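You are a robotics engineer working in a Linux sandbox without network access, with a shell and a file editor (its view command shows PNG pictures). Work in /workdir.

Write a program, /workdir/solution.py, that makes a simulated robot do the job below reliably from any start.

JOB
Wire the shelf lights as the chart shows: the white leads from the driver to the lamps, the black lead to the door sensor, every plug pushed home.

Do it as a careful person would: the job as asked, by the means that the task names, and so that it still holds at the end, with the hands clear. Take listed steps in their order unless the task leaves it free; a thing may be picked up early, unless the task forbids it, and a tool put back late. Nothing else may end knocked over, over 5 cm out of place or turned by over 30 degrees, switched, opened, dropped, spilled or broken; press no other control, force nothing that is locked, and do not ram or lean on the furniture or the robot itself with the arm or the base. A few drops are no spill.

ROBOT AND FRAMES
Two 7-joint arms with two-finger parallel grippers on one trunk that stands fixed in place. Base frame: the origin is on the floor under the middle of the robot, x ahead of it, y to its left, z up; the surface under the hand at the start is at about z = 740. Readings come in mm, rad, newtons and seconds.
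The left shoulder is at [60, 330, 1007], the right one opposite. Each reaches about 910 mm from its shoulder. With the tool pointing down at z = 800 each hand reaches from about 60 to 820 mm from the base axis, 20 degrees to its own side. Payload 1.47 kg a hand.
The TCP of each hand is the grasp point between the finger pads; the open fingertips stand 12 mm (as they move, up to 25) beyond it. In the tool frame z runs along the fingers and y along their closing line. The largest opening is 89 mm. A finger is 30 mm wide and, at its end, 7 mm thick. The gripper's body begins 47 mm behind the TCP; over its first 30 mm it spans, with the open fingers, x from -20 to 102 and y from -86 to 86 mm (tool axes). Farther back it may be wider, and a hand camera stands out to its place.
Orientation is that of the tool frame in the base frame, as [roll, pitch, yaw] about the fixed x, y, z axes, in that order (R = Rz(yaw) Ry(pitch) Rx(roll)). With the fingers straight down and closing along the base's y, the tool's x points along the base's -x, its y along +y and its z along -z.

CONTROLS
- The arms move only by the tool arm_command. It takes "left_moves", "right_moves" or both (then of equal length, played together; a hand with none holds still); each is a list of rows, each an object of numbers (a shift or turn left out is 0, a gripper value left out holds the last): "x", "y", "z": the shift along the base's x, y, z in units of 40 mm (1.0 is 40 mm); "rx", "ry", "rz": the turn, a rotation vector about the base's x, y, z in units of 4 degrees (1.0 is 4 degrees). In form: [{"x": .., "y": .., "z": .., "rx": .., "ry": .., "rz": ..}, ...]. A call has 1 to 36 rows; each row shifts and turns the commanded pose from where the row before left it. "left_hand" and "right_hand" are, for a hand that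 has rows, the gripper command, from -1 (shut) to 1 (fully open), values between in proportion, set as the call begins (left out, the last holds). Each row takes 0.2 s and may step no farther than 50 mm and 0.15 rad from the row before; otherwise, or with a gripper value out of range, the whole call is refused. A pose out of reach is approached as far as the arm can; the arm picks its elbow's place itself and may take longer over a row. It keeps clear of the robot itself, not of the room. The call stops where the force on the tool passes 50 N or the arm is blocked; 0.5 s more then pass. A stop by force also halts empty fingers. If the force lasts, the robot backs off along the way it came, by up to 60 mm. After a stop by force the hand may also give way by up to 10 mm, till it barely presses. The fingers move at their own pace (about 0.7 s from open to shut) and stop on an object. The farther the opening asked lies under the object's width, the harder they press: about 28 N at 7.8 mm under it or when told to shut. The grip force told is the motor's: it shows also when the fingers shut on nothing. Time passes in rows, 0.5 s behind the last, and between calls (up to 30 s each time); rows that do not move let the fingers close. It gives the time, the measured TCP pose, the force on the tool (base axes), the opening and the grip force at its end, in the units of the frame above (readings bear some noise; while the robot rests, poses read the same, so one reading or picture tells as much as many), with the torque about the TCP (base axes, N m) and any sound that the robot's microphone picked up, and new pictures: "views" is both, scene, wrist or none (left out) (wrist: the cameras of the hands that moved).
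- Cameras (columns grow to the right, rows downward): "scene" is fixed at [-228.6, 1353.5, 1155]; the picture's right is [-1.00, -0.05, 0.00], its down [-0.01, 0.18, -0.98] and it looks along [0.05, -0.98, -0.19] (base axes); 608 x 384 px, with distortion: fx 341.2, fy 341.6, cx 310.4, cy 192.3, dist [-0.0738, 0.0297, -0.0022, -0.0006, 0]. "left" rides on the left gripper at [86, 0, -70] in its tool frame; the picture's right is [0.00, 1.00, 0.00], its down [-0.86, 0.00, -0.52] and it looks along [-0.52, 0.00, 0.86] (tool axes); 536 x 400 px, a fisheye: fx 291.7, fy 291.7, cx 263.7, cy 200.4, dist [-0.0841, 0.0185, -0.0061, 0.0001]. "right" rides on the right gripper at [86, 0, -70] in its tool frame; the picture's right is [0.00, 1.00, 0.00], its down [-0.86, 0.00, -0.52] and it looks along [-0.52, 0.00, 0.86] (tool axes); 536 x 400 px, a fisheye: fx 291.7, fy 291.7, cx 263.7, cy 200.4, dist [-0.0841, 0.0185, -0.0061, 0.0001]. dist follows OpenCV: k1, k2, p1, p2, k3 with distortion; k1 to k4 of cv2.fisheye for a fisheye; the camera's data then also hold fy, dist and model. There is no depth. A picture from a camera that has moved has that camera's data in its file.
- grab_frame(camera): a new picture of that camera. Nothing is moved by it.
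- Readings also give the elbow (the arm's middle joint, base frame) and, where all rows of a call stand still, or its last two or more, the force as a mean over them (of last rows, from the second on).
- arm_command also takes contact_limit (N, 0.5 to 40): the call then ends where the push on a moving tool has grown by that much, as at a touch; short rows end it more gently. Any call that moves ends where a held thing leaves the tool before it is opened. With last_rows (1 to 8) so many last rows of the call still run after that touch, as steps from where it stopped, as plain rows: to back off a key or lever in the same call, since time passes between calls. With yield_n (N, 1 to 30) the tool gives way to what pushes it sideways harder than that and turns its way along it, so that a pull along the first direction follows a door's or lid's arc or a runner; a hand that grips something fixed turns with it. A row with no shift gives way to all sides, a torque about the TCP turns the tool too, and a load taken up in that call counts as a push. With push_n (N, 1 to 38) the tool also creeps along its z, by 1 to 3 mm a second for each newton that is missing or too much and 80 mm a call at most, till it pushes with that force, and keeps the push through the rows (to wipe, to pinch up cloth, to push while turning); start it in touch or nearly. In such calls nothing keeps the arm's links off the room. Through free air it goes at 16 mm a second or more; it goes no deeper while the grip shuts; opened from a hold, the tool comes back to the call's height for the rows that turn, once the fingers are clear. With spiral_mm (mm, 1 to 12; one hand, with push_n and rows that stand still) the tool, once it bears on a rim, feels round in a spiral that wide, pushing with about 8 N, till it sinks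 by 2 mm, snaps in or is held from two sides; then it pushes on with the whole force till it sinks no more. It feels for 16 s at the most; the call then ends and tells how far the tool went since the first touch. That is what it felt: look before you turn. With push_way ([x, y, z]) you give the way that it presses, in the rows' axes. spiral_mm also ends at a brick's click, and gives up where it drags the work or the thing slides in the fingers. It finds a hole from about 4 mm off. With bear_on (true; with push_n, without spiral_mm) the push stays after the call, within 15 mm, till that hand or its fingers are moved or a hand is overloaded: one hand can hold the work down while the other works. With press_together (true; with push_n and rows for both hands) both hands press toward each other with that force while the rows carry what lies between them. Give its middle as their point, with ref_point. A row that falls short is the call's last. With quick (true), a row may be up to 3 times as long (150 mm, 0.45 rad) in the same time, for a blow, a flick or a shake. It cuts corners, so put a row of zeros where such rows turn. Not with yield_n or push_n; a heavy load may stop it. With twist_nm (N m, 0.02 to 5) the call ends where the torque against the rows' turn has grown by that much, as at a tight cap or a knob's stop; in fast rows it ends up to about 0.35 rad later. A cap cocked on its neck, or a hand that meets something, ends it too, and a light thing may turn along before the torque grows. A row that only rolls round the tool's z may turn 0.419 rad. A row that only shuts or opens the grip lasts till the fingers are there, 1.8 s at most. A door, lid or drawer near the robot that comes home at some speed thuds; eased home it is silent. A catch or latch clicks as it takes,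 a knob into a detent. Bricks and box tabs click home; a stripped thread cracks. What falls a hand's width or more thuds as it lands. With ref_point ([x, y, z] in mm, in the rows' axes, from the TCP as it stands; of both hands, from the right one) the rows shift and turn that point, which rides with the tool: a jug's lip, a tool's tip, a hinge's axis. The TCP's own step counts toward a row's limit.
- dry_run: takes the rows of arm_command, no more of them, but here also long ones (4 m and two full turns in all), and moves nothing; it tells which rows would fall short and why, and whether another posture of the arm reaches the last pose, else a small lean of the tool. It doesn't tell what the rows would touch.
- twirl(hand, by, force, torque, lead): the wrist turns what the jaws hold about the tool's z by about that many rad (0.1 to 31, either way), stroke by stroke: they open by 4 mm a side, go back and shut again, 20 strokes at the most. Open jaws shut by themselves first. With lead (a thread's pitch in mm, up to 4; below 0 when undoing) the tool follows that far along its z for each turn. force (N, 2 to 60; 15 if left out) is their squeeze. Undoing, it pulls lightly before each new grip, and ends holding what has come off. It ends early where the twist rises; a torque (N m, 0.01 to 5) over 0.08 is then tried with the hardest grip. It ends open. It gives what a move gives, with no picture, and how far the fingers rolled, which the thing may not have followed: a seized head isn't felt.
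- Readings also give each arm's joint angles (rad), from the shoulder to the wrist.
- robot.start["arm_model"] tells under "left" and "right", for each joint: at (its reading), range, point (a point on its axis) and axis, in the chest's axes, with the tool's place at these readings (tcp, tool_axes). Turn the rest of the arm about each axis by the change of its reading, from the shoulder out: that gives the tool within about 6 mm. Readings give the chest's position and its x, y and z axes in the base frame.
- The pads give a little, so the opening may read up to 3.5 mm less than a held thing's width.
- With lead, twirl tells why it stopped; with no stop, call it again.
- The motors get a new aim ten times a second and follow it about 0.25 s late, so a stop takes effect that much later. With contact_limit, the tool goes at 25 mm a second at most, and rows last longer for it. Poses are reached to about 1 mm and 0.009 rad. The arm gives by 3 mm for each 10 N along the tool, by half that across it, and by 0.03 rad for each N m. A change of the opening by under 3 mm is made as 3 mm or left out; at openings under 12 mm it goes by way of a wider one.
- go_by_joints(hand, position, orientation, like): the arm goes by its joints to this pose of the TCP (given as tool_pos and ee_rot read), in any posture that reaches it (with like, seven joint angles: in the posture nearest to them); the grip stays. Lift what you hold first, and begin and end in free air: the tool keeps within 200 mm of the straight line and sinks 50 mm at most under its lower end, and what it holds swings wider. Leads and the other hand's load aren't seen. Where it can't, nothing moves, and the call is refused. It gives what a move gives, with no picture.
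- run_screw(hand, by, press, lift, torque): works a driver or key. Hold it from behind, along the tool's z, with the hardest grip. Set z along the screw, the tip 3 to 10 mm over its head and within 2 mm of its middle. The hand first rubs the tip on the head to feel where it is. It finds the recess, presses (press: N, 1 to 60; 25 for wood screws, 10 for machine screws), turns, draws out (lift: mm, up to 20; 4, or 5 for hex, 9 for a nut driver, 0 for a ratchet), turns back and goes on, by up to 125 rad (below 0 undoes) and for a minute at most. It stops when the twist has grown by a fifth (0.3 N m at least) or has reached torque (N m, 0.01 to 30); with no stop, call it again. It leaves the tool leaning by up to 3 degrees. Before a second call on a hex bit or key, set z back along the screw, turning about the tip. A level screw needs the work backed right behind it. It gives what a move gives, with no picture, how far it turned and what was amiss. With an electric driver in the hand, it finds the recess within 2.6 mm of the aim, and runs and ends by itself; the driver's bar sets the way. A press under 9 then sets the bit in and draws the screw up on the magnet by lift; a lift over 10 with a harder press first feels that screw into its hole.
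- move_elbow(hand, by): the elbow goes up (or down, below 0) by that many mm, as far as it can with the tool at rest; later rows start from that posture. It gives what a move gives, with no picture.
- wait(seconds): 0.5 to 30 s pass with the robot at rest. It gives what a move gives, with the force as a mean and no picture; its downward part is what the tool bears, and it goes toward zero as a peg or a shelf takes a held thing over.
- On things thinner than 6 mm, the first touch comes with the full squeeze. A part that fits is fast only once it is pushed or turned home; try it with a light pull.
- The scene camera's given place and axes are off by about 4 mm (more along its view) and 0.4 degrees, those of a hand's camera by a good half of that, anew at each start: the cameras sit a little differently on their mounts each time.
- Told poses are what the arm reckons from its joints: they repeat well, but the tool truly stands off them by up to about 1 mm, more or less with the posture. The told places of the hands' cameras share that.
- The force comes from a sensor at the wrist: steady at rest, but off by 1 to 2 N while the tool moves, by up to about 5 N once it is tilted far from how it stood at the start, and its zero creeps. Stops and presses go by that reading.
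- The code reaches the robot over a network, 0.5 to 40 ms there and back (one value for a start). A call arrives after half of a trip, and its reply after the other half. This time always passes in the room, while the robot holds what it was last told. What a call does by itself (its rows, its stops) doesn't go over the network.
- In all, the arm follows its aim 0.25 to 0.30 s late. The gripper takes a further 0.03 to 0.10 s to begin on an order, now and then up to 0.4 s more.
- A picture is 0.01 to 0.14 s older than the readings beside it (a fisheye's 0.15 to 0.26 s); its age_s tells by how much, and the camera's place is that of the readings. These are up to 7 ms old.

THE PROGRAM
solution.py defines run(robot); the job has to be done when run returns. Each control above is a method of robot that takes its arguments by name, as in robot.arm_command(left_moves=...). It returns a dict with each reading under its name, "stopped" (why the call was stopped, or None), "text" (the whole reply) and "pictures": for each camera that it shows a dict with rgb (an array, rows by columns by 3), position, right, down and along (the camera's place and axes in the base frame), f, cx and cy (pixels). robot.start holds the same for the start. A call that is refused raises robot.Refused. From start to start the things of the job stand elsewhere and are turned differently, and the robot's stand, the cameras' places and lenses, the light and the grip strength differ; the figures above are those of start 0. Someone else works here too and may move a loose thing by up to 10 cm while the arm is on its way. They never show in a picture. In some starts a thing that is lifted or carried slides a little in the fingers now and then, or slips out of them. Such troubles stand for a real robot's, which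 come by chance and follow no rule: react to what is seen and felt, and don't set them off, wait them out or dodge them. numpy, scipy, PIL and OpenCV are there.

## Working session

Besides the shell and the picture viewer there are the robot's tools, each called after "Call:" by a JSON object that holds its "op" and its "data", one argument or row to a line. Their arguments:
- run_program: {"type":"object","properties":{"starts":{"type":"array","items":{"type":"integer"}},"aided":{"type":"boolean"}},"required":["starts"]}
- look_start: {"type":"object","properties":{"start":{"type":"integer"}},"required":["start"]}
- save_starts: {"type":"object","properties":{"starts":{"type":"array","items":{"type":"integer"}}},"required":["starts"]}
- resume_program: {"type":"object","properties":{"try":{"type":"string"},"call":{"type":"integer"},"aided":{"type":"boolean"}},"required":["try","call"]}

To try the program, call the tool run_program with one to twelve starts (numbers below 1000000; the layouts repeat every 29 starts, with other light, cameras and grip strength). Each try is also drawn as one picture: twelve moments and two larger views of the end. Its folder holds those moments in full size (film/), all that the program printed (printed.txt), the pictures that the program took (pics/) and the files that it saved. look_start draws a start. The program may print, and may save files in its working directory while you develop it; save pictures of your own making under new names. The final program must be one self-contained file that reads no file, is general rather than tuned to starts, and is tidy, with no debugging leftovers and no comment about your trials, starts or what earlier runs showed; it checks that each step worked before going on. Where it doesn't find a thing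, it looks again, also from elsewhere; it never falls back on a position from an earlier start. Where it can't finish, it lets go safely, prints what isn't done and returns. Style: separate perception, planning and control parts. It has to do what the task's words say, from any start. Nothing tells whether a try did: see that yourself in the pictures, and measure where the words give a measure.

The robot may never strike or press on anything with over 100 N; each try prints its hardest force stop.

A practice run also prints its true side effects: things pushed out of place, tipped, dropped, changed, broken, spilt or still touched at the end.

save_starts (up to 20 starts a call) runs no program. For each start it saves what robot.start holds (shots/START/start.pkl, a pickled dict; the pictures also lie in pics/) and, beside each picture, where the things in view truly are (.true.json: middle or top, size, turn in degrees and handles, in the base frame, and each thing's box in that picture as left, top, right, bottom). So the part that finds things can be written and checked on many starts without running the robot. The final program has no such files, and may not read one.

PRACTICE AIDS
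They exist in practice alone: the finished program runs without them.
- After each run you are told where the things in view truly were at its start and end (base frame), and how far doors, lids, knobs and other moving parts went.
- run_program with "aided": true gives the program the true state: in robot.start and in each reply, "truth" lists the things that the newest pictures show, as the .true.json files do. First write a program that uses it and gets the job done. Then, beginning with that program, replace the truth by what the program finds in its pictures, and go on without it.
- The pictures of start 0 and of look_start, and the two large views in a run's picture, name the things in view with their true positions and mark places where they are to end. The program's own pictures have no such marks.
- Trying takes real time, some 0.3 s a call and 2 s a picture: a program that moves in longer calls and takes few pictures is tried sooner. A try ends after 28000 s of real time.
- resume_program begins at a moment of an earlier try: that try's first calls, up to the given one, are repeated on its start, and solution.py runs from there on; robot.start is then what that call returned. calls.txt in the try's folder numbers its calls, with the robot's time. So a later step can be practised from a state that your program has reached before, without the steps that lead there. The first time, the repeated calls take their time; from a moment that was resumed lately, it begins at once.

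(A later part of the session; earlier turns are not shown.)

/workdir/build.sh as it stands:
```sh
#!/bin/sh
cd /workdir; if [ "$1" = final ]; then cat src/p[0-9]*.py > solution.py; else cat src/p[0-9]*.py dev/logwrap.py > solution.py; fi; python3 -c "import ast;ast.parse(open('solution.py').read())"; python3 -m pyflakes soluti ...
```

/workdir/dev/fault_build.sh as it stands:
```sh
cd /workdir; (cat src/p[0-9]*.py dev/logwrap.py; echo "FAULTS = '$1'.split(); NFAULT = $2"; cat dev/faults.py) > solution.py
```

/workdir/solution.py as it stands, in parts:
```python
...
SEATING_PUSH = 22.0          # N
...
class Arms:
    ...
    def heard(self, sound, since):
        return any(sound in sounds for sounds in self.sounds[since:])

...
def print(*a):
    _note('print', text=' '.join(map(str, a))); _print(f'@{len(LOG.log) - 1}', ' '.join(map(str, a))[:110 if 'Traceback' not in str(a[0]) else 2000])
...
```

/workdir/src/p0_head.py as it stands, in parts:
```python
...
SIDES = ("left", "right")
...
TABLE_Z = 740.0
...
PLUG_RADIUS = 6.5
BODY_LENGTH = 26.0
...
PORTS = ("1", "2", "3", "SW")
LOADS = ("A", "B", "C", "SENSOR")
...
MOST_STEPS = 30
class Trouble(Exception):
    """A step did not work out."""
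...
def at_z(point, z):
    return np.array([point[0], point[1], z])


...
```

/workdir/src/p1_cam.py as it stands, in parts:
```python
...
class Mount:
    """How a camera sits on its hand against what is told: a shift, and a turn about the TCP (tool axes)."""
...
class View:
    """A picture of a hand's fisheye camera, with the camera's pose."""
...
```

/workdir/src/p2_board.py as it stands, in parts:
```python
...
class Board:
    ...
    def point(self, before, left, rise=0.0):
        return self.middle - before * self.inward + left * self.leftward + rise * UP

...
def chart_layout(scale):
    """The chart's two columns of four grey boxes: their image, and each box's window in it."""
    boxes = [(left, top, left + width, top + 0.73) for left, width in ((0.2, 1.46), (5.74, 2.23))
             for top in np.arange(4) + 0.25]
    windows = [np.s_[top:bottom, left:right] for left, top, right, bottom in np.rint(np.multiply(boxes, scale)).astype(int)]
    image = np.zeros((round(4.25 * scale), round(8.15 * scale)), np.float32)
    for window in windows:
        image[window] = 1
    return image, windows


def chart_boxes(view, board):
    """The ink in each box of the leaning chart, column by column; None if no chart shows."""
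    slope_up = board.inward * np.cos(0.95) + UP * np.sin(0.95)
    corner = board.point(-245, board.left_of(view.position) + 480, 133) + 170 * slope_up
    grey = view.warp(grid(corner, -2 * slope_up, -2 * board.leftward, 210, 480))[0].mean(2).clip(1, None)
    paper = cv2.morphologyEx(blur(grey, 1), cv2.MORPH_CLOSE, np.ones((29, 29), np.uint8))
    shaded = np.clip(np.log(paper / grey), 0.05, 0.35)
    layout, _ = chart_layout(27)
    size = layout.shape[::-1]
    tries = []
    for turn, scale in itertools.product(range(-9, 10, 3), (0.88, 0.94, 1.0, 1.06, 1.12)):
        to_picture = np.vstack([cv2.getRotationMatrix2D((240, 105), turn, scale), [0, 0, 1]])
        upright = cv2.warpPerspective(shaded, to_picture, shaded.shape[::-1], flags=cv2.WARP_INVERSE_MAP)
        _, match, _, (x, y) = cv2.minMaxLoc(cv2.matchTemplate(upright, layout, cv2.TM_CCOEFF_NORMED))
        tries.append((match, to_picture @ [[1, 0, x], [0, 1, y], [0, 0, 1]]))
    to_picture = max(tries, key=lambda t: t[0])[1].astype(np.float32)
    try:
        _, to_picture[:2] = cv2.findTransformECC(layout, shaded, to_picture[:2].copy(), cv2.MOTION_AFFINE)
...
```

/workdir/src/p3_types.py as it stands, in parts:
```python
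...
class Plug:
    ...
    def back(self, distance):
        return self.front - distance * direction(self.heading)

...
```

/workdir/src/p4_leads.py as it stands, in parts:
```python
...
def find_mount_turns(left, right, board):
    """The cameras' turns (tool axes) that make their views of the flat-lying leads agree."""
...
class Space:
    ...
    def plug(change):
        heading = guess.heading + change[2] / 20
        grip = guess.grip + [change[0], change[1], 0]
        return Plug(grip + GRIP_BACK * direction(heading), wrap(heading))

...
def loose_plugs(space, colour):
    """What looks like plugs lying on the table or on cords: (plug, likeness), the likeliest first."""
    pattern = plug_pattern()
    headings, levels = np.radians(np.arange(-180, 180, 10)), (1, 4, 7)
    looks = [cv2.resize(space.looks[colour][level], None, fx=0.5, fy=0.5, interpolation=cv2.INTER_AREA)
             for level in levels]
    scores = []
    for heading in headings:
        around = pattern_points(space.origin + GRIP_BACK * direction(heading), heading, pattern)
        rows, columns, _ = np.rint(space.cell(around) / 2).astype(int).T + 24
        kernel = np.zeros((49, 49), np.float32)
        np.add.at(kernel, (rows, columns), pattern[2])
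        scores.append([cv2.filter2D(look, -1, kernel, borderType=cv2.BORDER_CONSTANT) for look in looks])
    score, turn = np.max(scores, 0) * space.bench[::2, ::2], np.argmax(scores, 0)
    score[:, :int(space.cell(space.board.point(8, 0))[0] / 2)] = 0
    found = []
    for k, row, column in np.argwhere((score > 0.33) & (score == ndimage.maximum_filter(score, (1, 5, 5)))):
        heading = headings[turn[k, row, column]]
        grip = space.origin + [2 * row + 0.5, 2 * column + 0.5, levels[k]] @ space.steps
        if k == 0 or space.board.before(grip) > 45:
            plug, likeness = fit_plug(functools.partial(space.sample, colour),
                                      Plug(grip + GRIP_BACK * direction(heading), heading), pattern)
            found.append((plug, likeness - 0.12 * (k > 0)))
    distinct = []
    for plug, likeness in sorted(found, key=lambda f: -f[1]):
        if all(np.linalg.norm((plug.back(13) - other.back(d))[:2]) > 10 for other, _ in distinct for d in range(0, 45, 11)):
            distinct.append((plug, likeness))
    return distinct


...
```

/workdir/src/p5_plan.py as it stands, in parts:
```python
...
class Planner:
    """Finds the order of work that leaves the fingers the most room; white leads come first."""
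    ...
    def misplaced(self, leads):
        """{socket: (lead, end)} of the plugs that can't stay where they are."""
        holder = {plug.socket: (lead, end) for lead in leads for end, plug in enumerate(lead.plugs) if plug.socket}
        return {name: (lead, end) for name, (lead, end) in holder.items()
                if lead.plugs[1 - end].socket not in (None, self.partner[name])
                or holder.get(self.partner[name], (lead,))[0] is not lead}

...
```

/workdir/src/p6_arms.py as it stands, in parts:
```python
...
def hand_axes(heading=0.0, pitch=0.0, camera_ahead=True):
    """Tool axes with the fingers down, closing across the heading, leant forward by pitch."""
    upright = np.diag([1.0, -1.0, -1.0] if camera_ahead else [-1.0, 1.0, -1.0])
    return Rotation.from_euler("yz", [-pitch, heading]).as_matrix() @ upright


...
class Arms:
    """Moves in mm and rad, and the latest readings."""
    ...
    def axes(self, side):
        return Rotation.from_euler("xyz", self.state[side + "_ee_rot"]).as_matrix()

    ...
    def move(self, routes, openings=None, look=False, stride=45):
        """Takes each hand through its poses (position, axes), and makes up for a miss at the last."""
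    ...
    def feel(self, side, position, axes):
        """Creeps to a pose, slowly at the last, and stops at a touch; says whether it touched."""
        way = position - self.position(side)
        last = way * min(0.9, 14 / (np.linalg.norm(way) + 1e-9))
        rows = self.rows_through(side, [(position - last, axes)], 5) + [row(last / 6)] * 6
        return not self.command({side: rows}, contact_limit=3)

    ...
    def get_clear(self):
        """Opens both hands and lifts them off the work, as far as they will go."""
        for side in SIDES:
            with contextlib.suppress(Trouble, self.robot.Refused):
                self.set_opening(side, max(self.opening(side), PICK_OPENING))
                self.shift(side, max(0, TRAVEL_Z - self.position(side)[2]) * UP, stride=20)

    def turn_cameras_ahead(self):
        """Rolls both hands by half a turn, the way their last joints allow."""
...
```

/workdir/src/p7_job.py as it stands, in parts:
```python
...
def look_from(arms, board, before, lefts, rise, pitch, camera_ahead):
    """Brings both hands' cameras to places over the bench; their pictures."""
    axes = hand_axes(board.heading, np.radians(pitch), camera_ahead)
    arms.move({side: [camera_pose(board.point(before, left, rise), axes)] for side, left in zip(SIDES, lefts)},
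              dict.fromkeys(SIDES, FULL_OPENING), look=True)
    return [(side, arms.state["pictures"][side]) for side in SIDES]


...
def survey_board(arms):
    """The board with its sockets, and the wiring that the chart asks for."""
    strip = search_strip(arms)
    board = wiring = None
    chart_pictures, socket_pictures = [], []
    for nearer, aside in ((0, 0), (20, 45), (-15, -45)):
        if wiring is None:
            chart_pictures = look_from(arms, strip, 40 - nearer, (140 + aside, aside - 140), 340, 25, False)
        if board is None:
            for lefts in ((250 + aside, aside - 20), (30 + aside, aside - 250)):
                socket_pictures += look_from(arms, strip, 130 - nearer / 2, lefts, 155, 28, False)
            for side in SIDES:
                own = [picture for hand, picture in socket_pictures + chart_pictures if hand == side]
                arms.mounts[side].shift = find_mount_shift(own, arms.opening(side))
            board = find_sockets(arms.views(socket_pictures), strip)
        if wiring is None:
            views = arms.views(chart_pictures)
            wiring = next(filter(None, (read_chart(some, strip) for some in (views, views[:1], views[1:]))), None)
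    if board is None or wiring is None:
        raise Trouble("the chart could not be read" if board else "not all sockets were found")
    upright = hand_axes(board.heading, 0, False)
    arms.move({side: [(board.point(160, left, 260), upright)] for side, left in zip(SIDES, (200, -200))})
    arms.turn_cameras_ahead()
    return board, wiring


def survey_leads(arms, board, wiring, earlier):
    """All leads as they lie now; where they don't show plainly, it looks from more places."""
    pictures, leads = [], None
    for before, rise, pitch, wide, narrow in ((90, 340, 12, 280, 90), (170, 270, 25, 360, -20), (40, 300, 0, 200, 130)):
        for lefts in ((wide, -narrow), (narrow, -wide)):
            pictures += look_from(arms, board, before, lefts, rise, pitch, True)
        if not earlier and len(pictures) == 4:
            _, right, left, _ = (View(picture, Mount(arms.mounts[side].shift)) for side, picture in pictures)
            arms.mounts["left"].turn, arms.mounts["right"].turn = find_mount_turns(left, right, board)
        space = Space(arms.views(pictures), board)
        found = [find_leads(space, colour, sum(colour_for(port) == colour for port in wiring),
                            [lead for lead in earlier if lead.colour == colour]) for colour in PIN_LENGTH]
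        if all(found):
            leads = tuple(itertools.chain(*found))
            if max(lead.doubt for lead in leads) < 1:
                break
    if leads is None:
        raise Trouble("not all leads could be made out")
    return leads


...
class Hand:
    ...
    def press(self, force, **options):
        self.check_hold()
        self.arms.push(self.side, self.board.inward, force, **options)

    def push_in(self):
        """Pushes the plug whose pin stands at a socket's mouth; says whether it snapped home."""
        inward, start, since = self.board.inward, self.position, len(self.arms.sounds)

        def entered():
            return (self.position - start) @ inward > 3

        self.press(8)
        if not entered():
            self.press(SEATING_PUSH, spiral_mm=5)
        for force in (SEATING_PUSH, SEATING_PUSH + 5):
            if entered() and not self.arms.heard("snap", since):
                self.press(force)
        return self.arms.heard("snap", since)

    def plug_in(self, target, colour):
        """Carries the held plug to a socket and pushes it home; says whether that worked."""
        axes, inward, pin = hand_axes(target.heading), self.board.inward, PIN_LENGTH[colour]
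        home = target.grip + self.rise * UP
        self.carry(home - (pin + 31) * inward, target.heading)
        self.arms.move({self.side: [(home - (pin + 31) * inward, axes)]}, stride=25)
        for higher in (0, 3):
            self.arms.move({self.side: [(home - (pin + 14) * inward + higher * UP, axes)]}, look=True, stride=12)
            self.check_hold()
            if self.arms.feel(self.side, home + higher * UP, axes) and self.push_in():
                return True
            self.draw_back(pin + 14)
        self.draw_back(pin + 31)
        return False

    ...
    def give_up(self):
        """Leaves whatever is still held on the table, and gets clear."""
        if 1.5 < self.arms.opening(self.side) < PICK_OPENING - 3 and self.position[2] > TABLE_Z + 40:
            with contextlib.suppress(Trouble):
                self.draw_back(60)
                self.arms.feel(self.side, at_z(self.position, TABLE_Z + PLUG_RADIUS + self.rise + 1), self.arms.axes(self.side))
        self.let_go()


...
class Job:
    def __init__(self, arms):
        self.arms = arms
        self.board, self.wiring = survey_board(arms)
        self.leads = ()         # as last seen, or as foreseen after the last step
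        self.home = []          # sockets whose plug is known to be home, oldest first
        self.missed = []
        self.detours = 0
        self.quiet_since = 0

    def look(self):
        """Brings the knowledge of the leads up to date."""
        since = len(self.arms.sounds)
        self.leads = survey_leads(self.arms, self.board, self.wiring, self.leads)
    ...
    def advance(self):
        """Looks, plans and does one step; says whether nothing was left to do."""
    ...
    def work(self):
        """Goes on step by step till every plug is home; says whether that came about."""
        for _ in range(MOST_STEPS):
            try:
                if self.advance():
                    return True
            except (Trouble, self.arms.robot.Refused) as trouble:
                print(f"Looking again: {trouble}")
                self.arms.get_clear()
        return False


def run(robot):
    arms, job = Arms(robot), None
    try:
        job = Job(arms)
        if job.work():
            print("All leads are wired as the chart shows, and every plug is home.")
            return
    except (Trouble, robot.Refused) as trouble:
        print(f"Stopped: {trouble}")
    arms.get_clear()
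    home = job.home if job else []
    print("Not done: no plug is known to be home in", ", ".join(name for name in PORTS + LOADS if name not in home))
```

View /workdir/tmp/v.png

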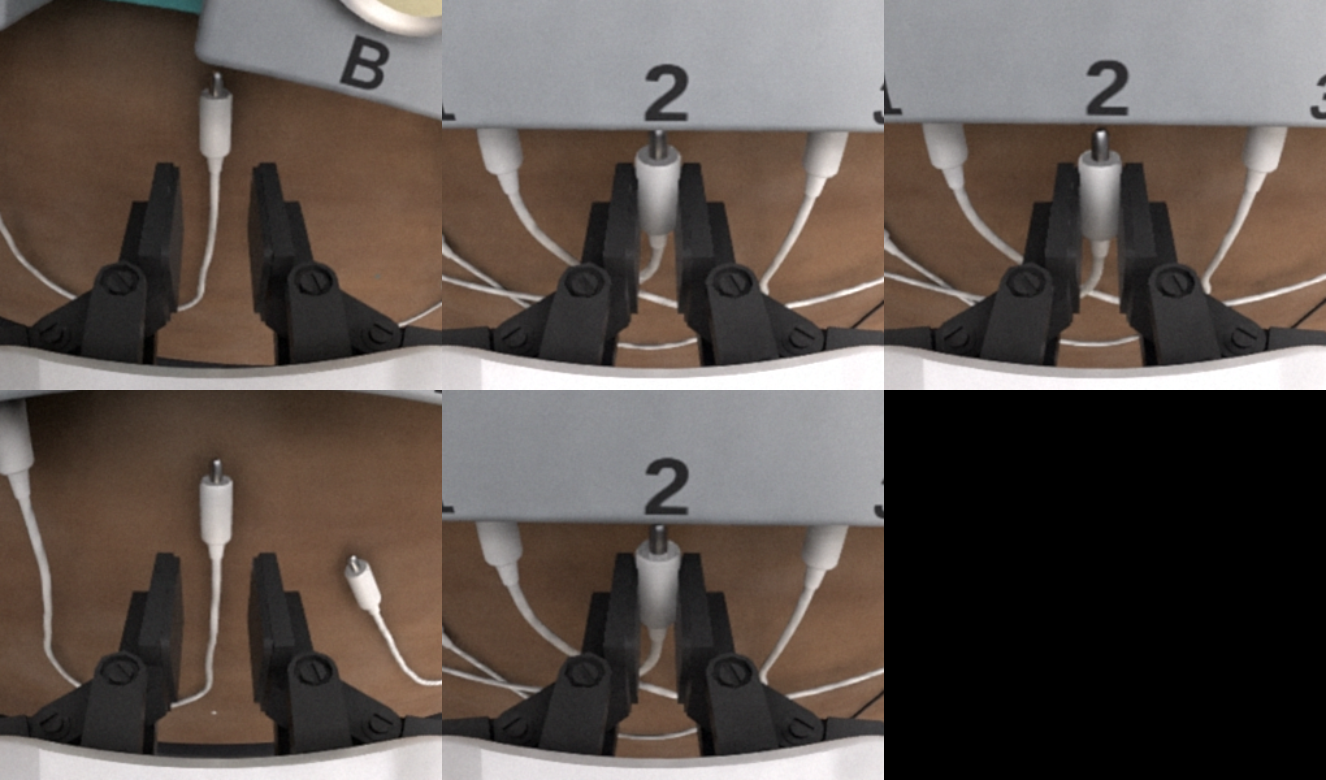

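```bash
cd /workdir && python3 - <<'E'
s=open('src/p7_job.py').read()
a=s.index('    def push_in(self):'); b=s.index('    def plug_in(self')
s=s[:a]+'''    def push_in(self):
        """Pushes the plug whose pin stands at a socket's mouth; says whether it snapped home.

        A pin that slides in under a light push is pushed straight on; any other feels for the hole.
        """
        start, since = self.position, len(self.arms.sounds)

        def depth():
            return (self.position - start) @ self.board.inward

        def snapped():
            return self.arms.heard("snap", since)

        self.press(8)
        if depth() > 1.3:
            self.press(SEATING_PUSH)
        if not snapped():
            self.press(SEATING_PUSH, spiral_mm=5)
        for force in (SEATING_PUSH, SEATING_PUSH + 5):
            if depth() > 3 and not snapped():
                self.press(force)
        return snapped()

'''+s[b:]
open('src/p7_job.py','w').write(s)
E
cat > dev/unused.py <<'E'
import ast,re,sys
s=open('/workdir/solution.py').read(); t=ast.parse(s)
names=set()
for n in ast.walk(t):
    if isinstance(n,(ast.FunctionDef,ast.ClassDef)): names.add(n.name)
    if isinstance(n,(ast.Import,ast.ImportFrom)): names|={a.asname or a.name for a in n.names}
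    if isinstance(n,ast.Name) and isinstance(n.ctx,ast.Store): names.add(n.id)
    if isinstance(n,ast.Attribute) and isinstance(n.ctx,ast.Store): names.add(n.attr)
print('unused:',[n for n in names if len(re.findall(r'\b'+n+r'\b',s))<2])
for f in ast.walk(t):
    if isinstance(f,ast.FunctionDef):
        st={n.id for n in ast.walk(f) if isinstance(n,ast.Name) and isinstance(n.ctx,ast.Store)}|{a.arg for a in f.args.args}
        ld={n.id for n in ast.walk(f) if isinstance(n,ast.Name) and isinstance(n.ctx,ast.Load)}
        if st-ld-{'_','self'}: print(f.name,st-ld-{'_','self'})
print('long lines',[(i+1,len(l)) for i,l in enumerate(s.split('\n')) if len(l)>120])
E
./build.sh final; python3 dev/unused.py; ./build.sh
```

```text
unused: []
chart_boxes {'size'}
long lines [(320, 124), (561, 124), (1218, 128)]
```

Call:
{"op": "run_program", "data": {
  "starts": [83,84,86,1008,2350,4711,9004,12345]
}}

```text
start 83: the program ran to its end; ended at 315 s after 137 calls; force stops 0; side effects: none; picture: runs/016_start83/film.png
truly, at the start (base frame, mm): white lead middle [278.0, -98.0, 743.0]; white lead plug middle [411.0, -82.0, 746.0], turned -109.0 degrees; white lead plug middle [372.0, -195.0, 746.0], turned -109.0 degrees; white lead middle [292.0, 231.0, 743.0]; white lead plug middle [417.0, 282.0, 746.0], turned -94.0 degrees; white lead plug middle [408.0, 163.0, 746.0], turned -94.0 degrees; white lead middle [292.0, 94.0, 743.0]; white lead plug middle [427.0, 105.0, 746.0], turned -111.0 degrees; white lead plug middle [383.0, -7.0, 746.0], turned -111.0 degrees; black lead middle [239.0, -281.0, 742.0]; black lead plug middle [374.0, -300.0, 746.0], turned -124.0 degrees; black lead plug middle [308.0, -399.0, 746.0], turned -124.0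 degrees; wiring chart middle [726.0, -22.0, 873.0], turned -88.0 degrees
truly, at the end (base frame, mm): white lead middle [383.0, -106.0, 760.0]; white lead plug middle [486.0, 25.0, 783.0], turned -90.0 degrees; white lead plug middle [486.0, -240.0, 783.0], turned -90.0 degrees; white lead middle [386.0, 118.0, 764.0]; white lead plug middle [486.0, 260.0, 783.0], turned -90.0 degrees; white lead plug middle [486.0, -25.0, 783.0], turned -90.0 degrees; white lead middle [375.0, 32.0, 760.0]; white lead plug middle [486.0, 140.0, 783.0], turned -90.0 degrees; white lead plug middle [486.0, -75.0, 783.0], turned -90.0 degrees; black lead middle [378.0, -243.0, 760.0]; black lead plug middle [488.0, -125.0, 783.0], turned -90.0 degrees; black lead plug middle [488.0, -360.0, 783.0], turned -90.0 degrees; wiring chart middle [726.0, -22.0, 873.0], turned -88.0 degrees
@137 All leads are wired as the chart shows, and every plug is home.

start 84: the program ran to its end; ended at 286 s after 127 calls; force stops 0; side effects: none; picture: runs/016_start84/film.png
truly, at the start (base frame, mm): white lead middle [298.0, -194.0, 743.0]; white lead plug middle [391.0, -98.0, 746.0], turned -62.0 degrees; white lead plug middle [430.0, -202.0, 746.0], turned -74.0 degrees; white lead middle [324.0, 248.0, 743.0]; white lead plug middle [454.0, 284.0, 746.0], turned -101.0 degrees; white lead plug middle [431.0, 166.0, 746.0], turned -101.0 degrees; white lead middle [381.0, 2.0, 743.0]; white lead plug middle [504.0, 56.0, 746.0], turned -92.0 degrees; white lead plug middle [499.0, -64.0, 746.0], turned -92.0 degrees; black lead middle [336.0, -308.0, 743.0]; black lead plug middle [472.0, -326.0, 746.0], turned -123.0 degrees; black lead plug middle [405.0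, -426.0, 746.0], turned -123.0 degrees
truly, at the end (base frame, mm): white lead middle [433.0, -107.0, 761.0]; white lead plug middle [536.0, 25.0, 783.0], turned -90.0 degrees; white lead plug middle [536.0, -240.0, 783.0], turned -90.0 degrees; white lead middle [437.0, 119.0, 763.0]; white lead plug middle [536.0, 260.0, 783.0], turned -90.0 degrees; white lead plug middle [536.0, -25.0, 783.0], turned -90.0 degrees; white lead middle [425.0, 32.0, 758.0]; white lead plug middle [536.0, 140.0, 783.0], turned -90.0 degrees; white lead plug middle [536.0, -75.0, 783.0], turned -90.0 degrees; black lead middle [428.0, -241.0, 760.0]; black lead plug middle [538.0, -125.0, 783.0], turned -90.0 degrees; black lead plug middle [538.0, -360.0, 783.0], turned -90.0 degrees
@127 All leads are wired as the chart shows, and every plug is home.

start 86: the program ran to its end; ended at 291 s after 127 calls; force stops 0; side effects: none; picture: runs/016_start86/film.png
truly, at the start (base frame, mm): white lead middle [389.0, -327.0, 743.0]; white lead plug middle [490.0, -226.0, 746.0], turned -67.0 degrees; white lead plug middle [517.0, -352.0, 746.0], turned -71.0 degrees; white lead middle [354.0, 196.0, 743.0]; white lead plug middle [487.0, 176.0, 746.0], turned -125.0 degrees; white lead plug middle [418.0, 77.0, 746.0], turned -125.0 degrees; white lead middle [379.0, -94.0, 743.0]; white lead plug middle [497.0, -28.0, 746.0], turned -87.0 degrees; white lead plug middle [503.0, -148.0, 746.0], turned -87.0 degrees; black lead middle [394.0, -461.0, 743.0]; black lead plug middle [519.0, -417.0, 746.0], turned -95.0 degrees; black lead plug middle [514.0, -528.0, 746.0], turned -95.0 degrees; wiring chart middle [850.0, -59.0, 873.0], turned -92.0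 degrees
truly, at the end (base frame, mm): white lead middle [483.0, -206.0, 760.0]; white lead plug middle [586.0, -75.0, 783.0], turned -90.0 degrees; white lead plug middle [586.0, -340.0, 783.0], turned -90.0 degrees; white lead middle [486.0, 18.0, 765.0]; white lead plug middle [586.0, 160.0, 783.0], turned -90.0 degrees; white lead plug middle [586.0, -125.0, 783.0], turned -90.0 degrees; white lead middle [475.0, -69.0, 758.0]; white lead plug middle [586.0, 40.0, 783.0], turned -90.0 degrees; white lead plug middle [586.0, -175.0, 783.0], turned -90.0 degrees; black lead middle [478.0, -341.0, 760.0]; black lead plug middle [588.0, -225.0, 783.0], turned -90.0 degrees; black lead plug middle [588.0, -460.0, 783.0], turned -90.0 degrees; wiring chart middle [850.0, -59.0, 873.0], turned -92.0 degrees
@127 All leads are wired as the chart shows, and every plug is home.

start 1008: the program ran to its end; ended at 350 s after 147 calls; force stops 0; side effects: none; picture: runs/016_start1008/film.png
truly, at the start (base frame, mm): white lead middle [347.0, -162.0, 743.0]; white lead plug middle [431.0, -57.0, 746.0], turned -65.0 degrees; white lead plug middle [482.0, -166.0, 746.0], turned -65.0 degrees; white lead middle [309.0, 199.0, 743.0]; white lead plug middle [423.0, 290.0, 746.0], turned -76.0 degrees; white lead plug middle [426.0, 171.0, 747.0], turned -66.0 degrees; white lead middle [330.0, 75.0, 744.0]; white lead plug middle [462.0, 106.0, 746.0], turned -98.0 degrees; white lead plug middle [433.0, -9.0, 746.0], turned -105.0 degrees; black lead middle [332.0, -340.0, 743.0]; black lead plug middle [439.0, -255.0, 746.0], turned -78.0 degrees; black lead plug middle [465.0, -372.0, 746.0], turned -78.0 degrees
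truly, at the end (base frame, mm): white lead middle [433.0, -107.0, 759.0]; white lead plug middle [536.0, 25.0, 783.0], turned -90.0 degrees; white lead plug middle [536.0, -240.0, 783.0], turned -90.0 degrees; white lead middle [438.0, 116.0, 760.0]; white lead plug middle [536.0, 260.0, 783.0], turned -90.0 degrees; white lead plug middle [536.0, -25.0, 783.0], turned -90.0 degrees; white lead middle [425.0, 32.0, 760.0]; white lead plug middle [536.0, 140.0, 783.0], turned -89.0 degrees; white lead plug middle [536.0, -75.0, 783.0], turned -90.0 degrees; black lead middle [428.0, -242.0, 760.0]; black lead plug middle [538.0, -125.0, 783.0], turned -90.0 degrees; black lead plug middle [538.0, -360.0, 783.0], turned -90.0 degrees; wiring chart middle [788.0, 22.0, 873.0], turned -83.0 degrees
@147 All leads are wired as the chart shows, and every plug is home.

start 2350: the program ran to its end; ended at 316 s after 137 calls; force stops 0; side effects: none; picture: runs/016_start2350/film.png
truly, at the start (base frame, mm): white lead middle [315.0, -99.0, 743.0]; white lead plug middle [426.0, -22.0, 746.0], turned -82.0 degrees; white lead plug middle [443.0, -141.0, 746.0], turned -82.0 degrees; white lead middle [270.0, 178.0, 742.0]; white lead plug middle [381.0, 255.0, 746.0], turned -82.0 degrees; white lead plug middle [397.0, 137.0, 746.0], turned -81.0 degrees; white lead middle [345.0, 143.0, 743.0]; white lead plug middle [477.0, 172.0, 746.0], turned -104.0 degrees; white lead plug middle [447.0, 55.0, 746.0], turned -104.0 degrees; black lead middle [359.0, -296.0, 743.0]; black lead plug middle [470.0, -217.0, 746.0], turned -80.0 degrees; black lead plug middle [490.0, -335.0, 746.0], turned -80.0 degrees
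truly, at the end (base frame, mm): white lead middle [433.0, -56.0, 760.0]; white lead plug middle [536.0, 75.0, 783.0], turned -90.0 degrees; white lead plug middle [536.0, -190.0, 783.0], turned -90.0 degrees; white lead middle [425.0, 81.0, 760.0]; white lead plug middle [536.0, 190.0, 783.0], turned -90.0 degrees; white lead plug middle [536.0, -25.0, 783.0], turned -90.0 degrees; white lead middle [438.0, 167.0, 758.0]; white lead plug middle [535.0, 310.0, 782.0], turned -90.0 degrees; white lead plug middle [536.0, 25.0, 783.0], turned -90.0 degrees; black lead middle [428.0, -191.0, 760.0]; black lead plug middle [538.0, -75.0, 783.0], turned -90.0 degrees; black lead plug middle [538.0, -310.0, 783.0], turned -90.0 degrees
@137 All leads are wired as the chart shows, and every plug is home.

start 4711: the program ran to its end; ended at 321 s after 137 calls; force stops 0; side effects: none; picture: runs/016_start4711/film.png
truly, at the start (base frame, mm): white lead middle [268.0, -78.0, 743.0]; white lead plug middle [358.0, 23.0, 746.0], turned -68.0 degrees; white lead plug middle [403.0, -89.0, 746.0], turned -68.0 degrees; white lead middle [300.0, 327.0, 743.0]; white lead plug middle [434.0, 309.0, 746.0], turned -124.0 degrees; white lead plug middle [367.0, 209.0, 746.0], turned -124.0 degrees; white lead middle [323.0, 34.0, 743.0]; white lead plug middle [436.0, 108.0, 746.0], turned -83.0 degrees; white lead plug middle [450.0, -11.0, 746.0], turned -83.0 degrees; black lead middle [313.0, -266.0, 743.0]; black lead plug middle [429.0, -193.0, 746.0], turned -84.0 degrees; black lead plug middle [442.0, -312.0, 746.0], turned -84.0 degrees; wiring chart middle [732.0, -69.0, 873.0], turned -84.0 degrees
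truly, at the end (base frame, mm): white lead middle [383.0, -108.0, 761.0]; white lead plug middle [486.0, 25.0, 783.0], turned -90.0 degrees; white lead plug middle [486.0, -240.0, 783.0], turned -90.0 degrees; white lead middle [386.0, 117.0, 764.0]; white lead plug middle [486.0, 260.0, 783.0], turned -90.0 degrees; white lead plug middle [486.0, -25.0, 783.0], turned -90.0 degrees; white lead middle [375.0, 31.0, 760.0]; white lead plug middle [486.0, 140.0, 783.0], turned -90.0 degrees; white lead plug middle [486.0, -75.0, 783.0], turned -90.0 degrees; black lead middle [378.0, -240.0, 760.0]; black lead plug middle [488.0, -125.0, 783.0], turned -90.0 degrees; black lead plug middle [488.0, -360.0, 783.0], turned -90.0 degrees; wiring chart middle [732.0, -69.0, 873.0], turned -84.0 degrees
@137 All leads are wired as the chart shows, and every plug is home.

start 9004: the program ran to its end; ended at 286 s after 127 calls; force stops 0; side effects: none; picture: runs/016_start9004/film.png
truly, at the start (base frame, mm): white lead middle [271.0, -172.0, 743.0]; white lead plug middle [368.0, -79.0, 746.0], turned -73.0 degrees; white lead plug middle [404.0, -193.0, 746.0], turned -73.0 degrees; white lead middle [296.0, 283.0, 743.0]; white lead plug middle [429.0, 303.0, 746.0], turned -108.0 degrees; white lead plug middle [392.0, 189.0, 746.0], turned -108.0 degrees; white lead middle [325.0, 36.0, 743.0]; white lead plug middle [452.0, 81.0, 746.0], turned -97.0 degrees; white lead plug middle [437.0, -38.0, 746.0], turned -97.0 degrees; black lead middle [308.0, -336.0, 743.0]; black lead plug middle [439.0, -297.0, 746.0], turned -100.0 degrees; black lead plug middle [419.0, -416.0, 746.0], turned -100.0 degrees
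truly, at the end (base frame, mm): white lead middle [383.0, -105.0, 760.0]; white lead plug middle [486.0, 25.0, 783.0], turned -90.0 degrees; white lead plug middle [486.0, -240.0, 783.0], turned -90.0 degrees; white lead middle [386.0, 118.0, 764.0]; white lead plug middle [486.0, 260.0, 783.0], turned -90.0 degrees; white lead plug middle [486.0, -25.0, 783.0], turned -90.0 degrees; white lead middle [375.0, 30.0, 759.0]; white lead plug middle [486.0, 140.0, 783.0], turned -90.0 degrees; white lead plug middle [486.0, -75.0, 783.0], turned -90.0 degrees; black lead middle [378.0, -242.0, 760.0]; black lead plug middle [488.0, -125.0, 783.0], turned -90.0 degrees; black lead plug middle [488.0, -360.0, 783.0], turned -90.0 degrees
@127 All leads are wired as the chart shows, and every plug is home.

start 12345: the program ran to its end; ended at 355 s after 146 calls; force stops 0; side effects: none; picture: runs/016_start12345/film.png
truly, at the start (base frame, mm): white lead middle [340.0, -243.0, 743.0]; white lead plug middle [420.0, -133.0, 746.0], turned -58.0 degrees; white lead plug middle [473.0, -237.0, 746.0], turned -64.0 degrees; white lead middle [283.0, 200.0, 742.0]; white lead plug middle [394.0, 275.0, 746.0], turned -82.0 degrees; white lead plug middle [410.0, 157.0, 746.0], turned -82.0 degrees; white lead middle [356.0, -3.0, 743.0]; white lead plug middle [482.0, 45.0, 746.0], turned -96.0 degrees; white lead plug middle [470.0, -74.0, 746.0], turned -96.0 degrees; black lead middle [302.0, -296.0, 743.0]; black lead plug middle [433.0, -323.0, 747.0], turned -129.0 degrees; black lead plug middle [365.0, -422.0, 746.0], turned -127.0 degrees
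truly, at the end (base frame, mm): white lead middle [432.0, -156.0, 764.0]; white lead plug middle [536.0, -25.0, 783.0], turned -90.0 degrees; white lead plug middle [536.0, -290.0, 783.0], turned -90.0 degrees; white lead middle [436.0, 68.0, 765.0]; white lead plug middle [536.0, 210.0, 783.0], turned -90.0 degrees; white lead plug middle [536.0, -75.0, 783.0], turned -90.0 degrees; white lead middle [425.0, -19.0, 760.0]; white lead plug middle [536.0, 90.0, 783.0], turned -90.0 degrees; white lead plug middle [536.0, -125.0, 783.0], turned -90.0 degrees; black lead middle [428.0, -290.0, 760.0]; black lead plug middle [538.0, -175.0, 783.0], turned -90.0 degrees; black lead plug middle [538.0, -410.0, 783.0], turned -90.0 degrees; wiring chart middle [780.0, -65.0, 873.0], turned -91.0 degrees
@146 All leads are wired as the chart shows, and every plug is home.
```

```bash
cd /workdir; cp solution.py dev/good_016.py; python3 dev/steps.py runs/016* > tmp/s.txt; grep -c snap tmp/s.txt; grep ' S[0-9]' tmp/s.txt; echo; grep -v snap tmp/s.txt | grep -v '==\|All leads'; echo; python3 dev/steps.py runs/016_start83; python3 - <<'E'
import pickle,glob,numpy as np
F=[];Z=[]
for p in glob.glob('/workdir/runs/016*'):
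    log=pickle.load(open(p+'/log.pkl','rb'))
    for t,r in log:
        if r.get('heard'):
            h=t.split()[0]; F.append(r[h+'_wrist_force'])
            if r['heard']!='snap': print(p,t,r['heard'])
F=np.array(F); print(F.min(0),F.max(0),np.abs(F).mean(0))
E
```

```text
64
@42 d0.6 r [63,-5]-11° >3 c0.2 n3/1.0 z766 w12.8 | t29.6 p28.3(1s,0°) S20.7(3s,2°) *snap 

@7 d0.6 r [118,-206]12° >[141,-201] c0.1 n1/1.0 z766 w12.8 
@17 d0.6 r [120,44]-16° >[91,-66] c0.4 n2/1.0 z766 w12.8 
@7 d0.6 r [84,29]-6° >[46,-10] c0.1 n3/1.0 z766 w12.8 
@32 d0.6 r [125,-189]-54° >[91,-83] c0.4 n2/1.0 z766 w12.8 
@7 d0.6 r [88,-218]9° >[91,-249] c0.1 n1/1.0 z766 w12.7 
@7 d0.6 r [78,-143]6° >[46,-104] c0.1 n2/1.0 z766 w12.8 
@7 d0.6 r [122,45]-21° >[46,-101] c0.5 n1/1.0 z766 w12.9 

== runs/016_start83
@7 d0.6 r [122,45]-21° >[46,-101] c0.5 n1/1.0 z766 w12.9 
@17 d0.6 l [90,333]-4° >A c0.3 n1/1.0 z766 w12.9 | t30.9 p27.9(1s,0°) p20.5(2s,1°) *snap 
@32 d0.6 l [94,-30]-19° >1 c0.4 n3/1.0 z766 w12.9 | t31.1 p28.7(1s,1°) p20.9(2s,1°) *snap 
@47 d0.6 l [97,212]0° >2 c0.7 n2/1.0 z766 w12.9 | t31.4 p29.1(1s,0°) p21.7(2s,1°) *snap 
@62 d0.6 l [75,154]24° >B c0.3 n1/1.0 z766 w12.9 | t29.8 p27.8(1s,0°) p20.1(2s,1°) *snap 
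@77 d0.6 r [62,-90]-42° >3 c0.3 n3/1.0 z766 w12.9 | t29.1 p26.7(1s,0°) p20.1(2s,1°) *snap 
@92 d0.6 r [130,-143]-40° >C c0.4 n2/1.0 z766 w12.9 | t29.1 p27.2(1s,1°) p19.9(2s,2°) *snap 
@107 d0.6 r [199,-346]-34° >SENSOR c0.6 n1/1.0 z766 w12.9 | t29.0 p24.8(1s,0°) p17.3(2s,1°) *snap 
@122 d0.6 r [115,-240]-17° >SW c0.6 n1/1.0 z766 w12.9 | t29.6 p25.9(1s,1°) p18.4(2s,2°) *snap 
@137 d0.4 !All leads are wired as the chart shows, and every plug is home. 
[-23.6  -5.9   0.2] [-1.7  9.1 11.1] [21.5        3.4765625  7.41875  ]
```

```bash
cd /workdir && python3 - <<'E'
def sub(f,a,b):
    s=open('src/'+f).read(); assert s.count(a)==1,(f,a,s.count(a)); open('src/'+f,'w').write(s.replace(a,b))
sub('p2_board.py','''    size = layout.shape[::-1]
''','')
sub('p2_board.py','''    windows = [np.s_[top:bottom, left:right] for left, top, right, bottom in np.rint(np.multiply(boxes, scale)).astype(int)]
''','''    windows = [np.s_[top:bottom, left:right]
               for left, top, right, bottom in np.rint(np.multiply(boxes, scale)).astype(int)]
''')
sub('p4_leads.py','''        if all(np.linalg.norm((plug.back(13) - other.back(d))[:2]) > 10 for other, _ in distinct for d in range(0, 45, 11)):
''','''        covered = [other.back(d) for other, _ in distinct for d in range(0, 45, 11)]
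        if all(np.linalg.norm((plug.back(BODY_LENGTH / 2) - place)[:2]) > 10 for place in covered):
''')
sub('p7_job.py','''                self.arms.feel(self.side, at_z(self.position, TABLE_Z + PLUG_RADIUS + self.rise + 1), self.arms.axes(self.side))
''','''                low = at_z(self.position, TABLE_Z + PLUG_RADIUS + self.rise + 1)
                self.arms.feel(self.side, low, self.arms.axes(self.side))
''')
sub('p7_job.py','''        if not earlier and len(pictures) == 4:
            _, right, left, _ = (View(picture, Mount(arms.mounts[side].shift)) for side, picture in pictures)
            arms.mounts["left"].turn, arms.mounts["right"].turn = find_mount_turns(left, right, board)
''','')
sub('p7_job.py','''    upright = hand_axes(board.heading, 0, False)
    arms.move({side: [(board.point(160, left, 260), upright)] for side, left in zip(SIDES, (200, -200))})
    arms.turn_cameras_ahead()
    return board, wiring
''','''    return board, wiring


def face_leads(arms, board):
    """Turns the cameras to the hands' far side, as the work needs them, and makes their views agree."""
    upright = hand_axes(board.heading, 0, False)
    arms.move({side: [(board.point(160, left, 260), upright)] for side, left in zip(SIDES, (200, -200))})
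    arms.turn_cameras_ahead()
    views = arms.views(look_from(arms, board, 90, (140, -140), 340, 12, True))
    arms.mounts["left"].turn, arms.mounts["right"].turn = find_mount_turns(*views, board)
''')
sub('p7_job.py','''    def __init__(self, arms):
        self.arms = arms
        self.board, self.wiring = survey_board(arms)
        self.leads = ()         # as last seen, or as foreseen after the last step
        self.home = []          # sockets whose plug is known to be home, oldest first
        self.missed = []
        self.detours = 0
        self.quiet_since = 0

    def look(self):
        """Brings the knowledge of the leads up to date."""
''','''    """Looks, plans and acts by turns, and keeps track of what has been done."""

    def __init__(self, arms):
        self.arms = arms
        self.board = self.wiring = None
        self.leads = ()         # as last seen, or as foreseen after the last step
        self.home = []          # sockets whose plug is known to be home, oldest first
        self.missed = []        # places where the fingers have failed to get a hold
        self.detours = 0        # steps that plugged nothing in
        self.quiet_since = 0    # the first call whose sounds are not yet accounted for

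    def look(self):
        """Brings the knowledge of the leads up to date; a pop that nothing explains puts all plugs in doubt."""
''')
sub('p7_job.py','''        """Goes on step by step till every plug is home; says whether that came about."""
        for _ in range(MOST_STEPS):
            try:
                if self.advance():
                    return True
            except (Trouble, self.arms.robot.Refused) as trouble:
                print(f"Looking again: {trouble}")
                self.arms.get_clear()
        return False
''','''        """Reads the chart, then goes on step by step till every plug is home."""
        self.board, self.wiring = survey_board(self.arms)
        face_leads(self.arms, self.board)
        for _ in range(MOST_STEPS):
            try:
                if self.advance():
                    return
            except (Trouble, self.arms.robot.Refused) as trouble:
                print(f"Looking again: {trouble}")
                self.arms.get_clear()
        raise Trouble("too many steps did not work out")

    def undone(self):
        """The sockets that are not known to hold the right plug, pushed home."""
        wrong = Planner(self.board, self.wiring, self.missed).misplaced(self.leads) if self.leads else {}
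        return [name for name in PORTS + LOADS if name not in self.home or name in wrong]
''')
s=open('src/p7_job.py').read(); i=s.index('def run(robot):')
s=s[:i]+'''def run(robot):
    arms = Arms(robot)
    job = Job(arms)
    try:
        job.work()
    except Exception as error:
        arms.get_clear()
        print(f"Stopped: {error}. Not done or not checked: {', '.join(job.undone()) or 'the last look'}.")
    else:
        print("All leads are wired as the chart shows, and every plug is home.")
'''
open('src/p7_job.py','w').write(s)
E
./build.sh final; python3 dev/unused.py; sh dev/fault_build.sh "drop drop drop mouth mouth wrong slide slideback pitchup pitchdown" 5
```

```text
unused: []
long lines []
```

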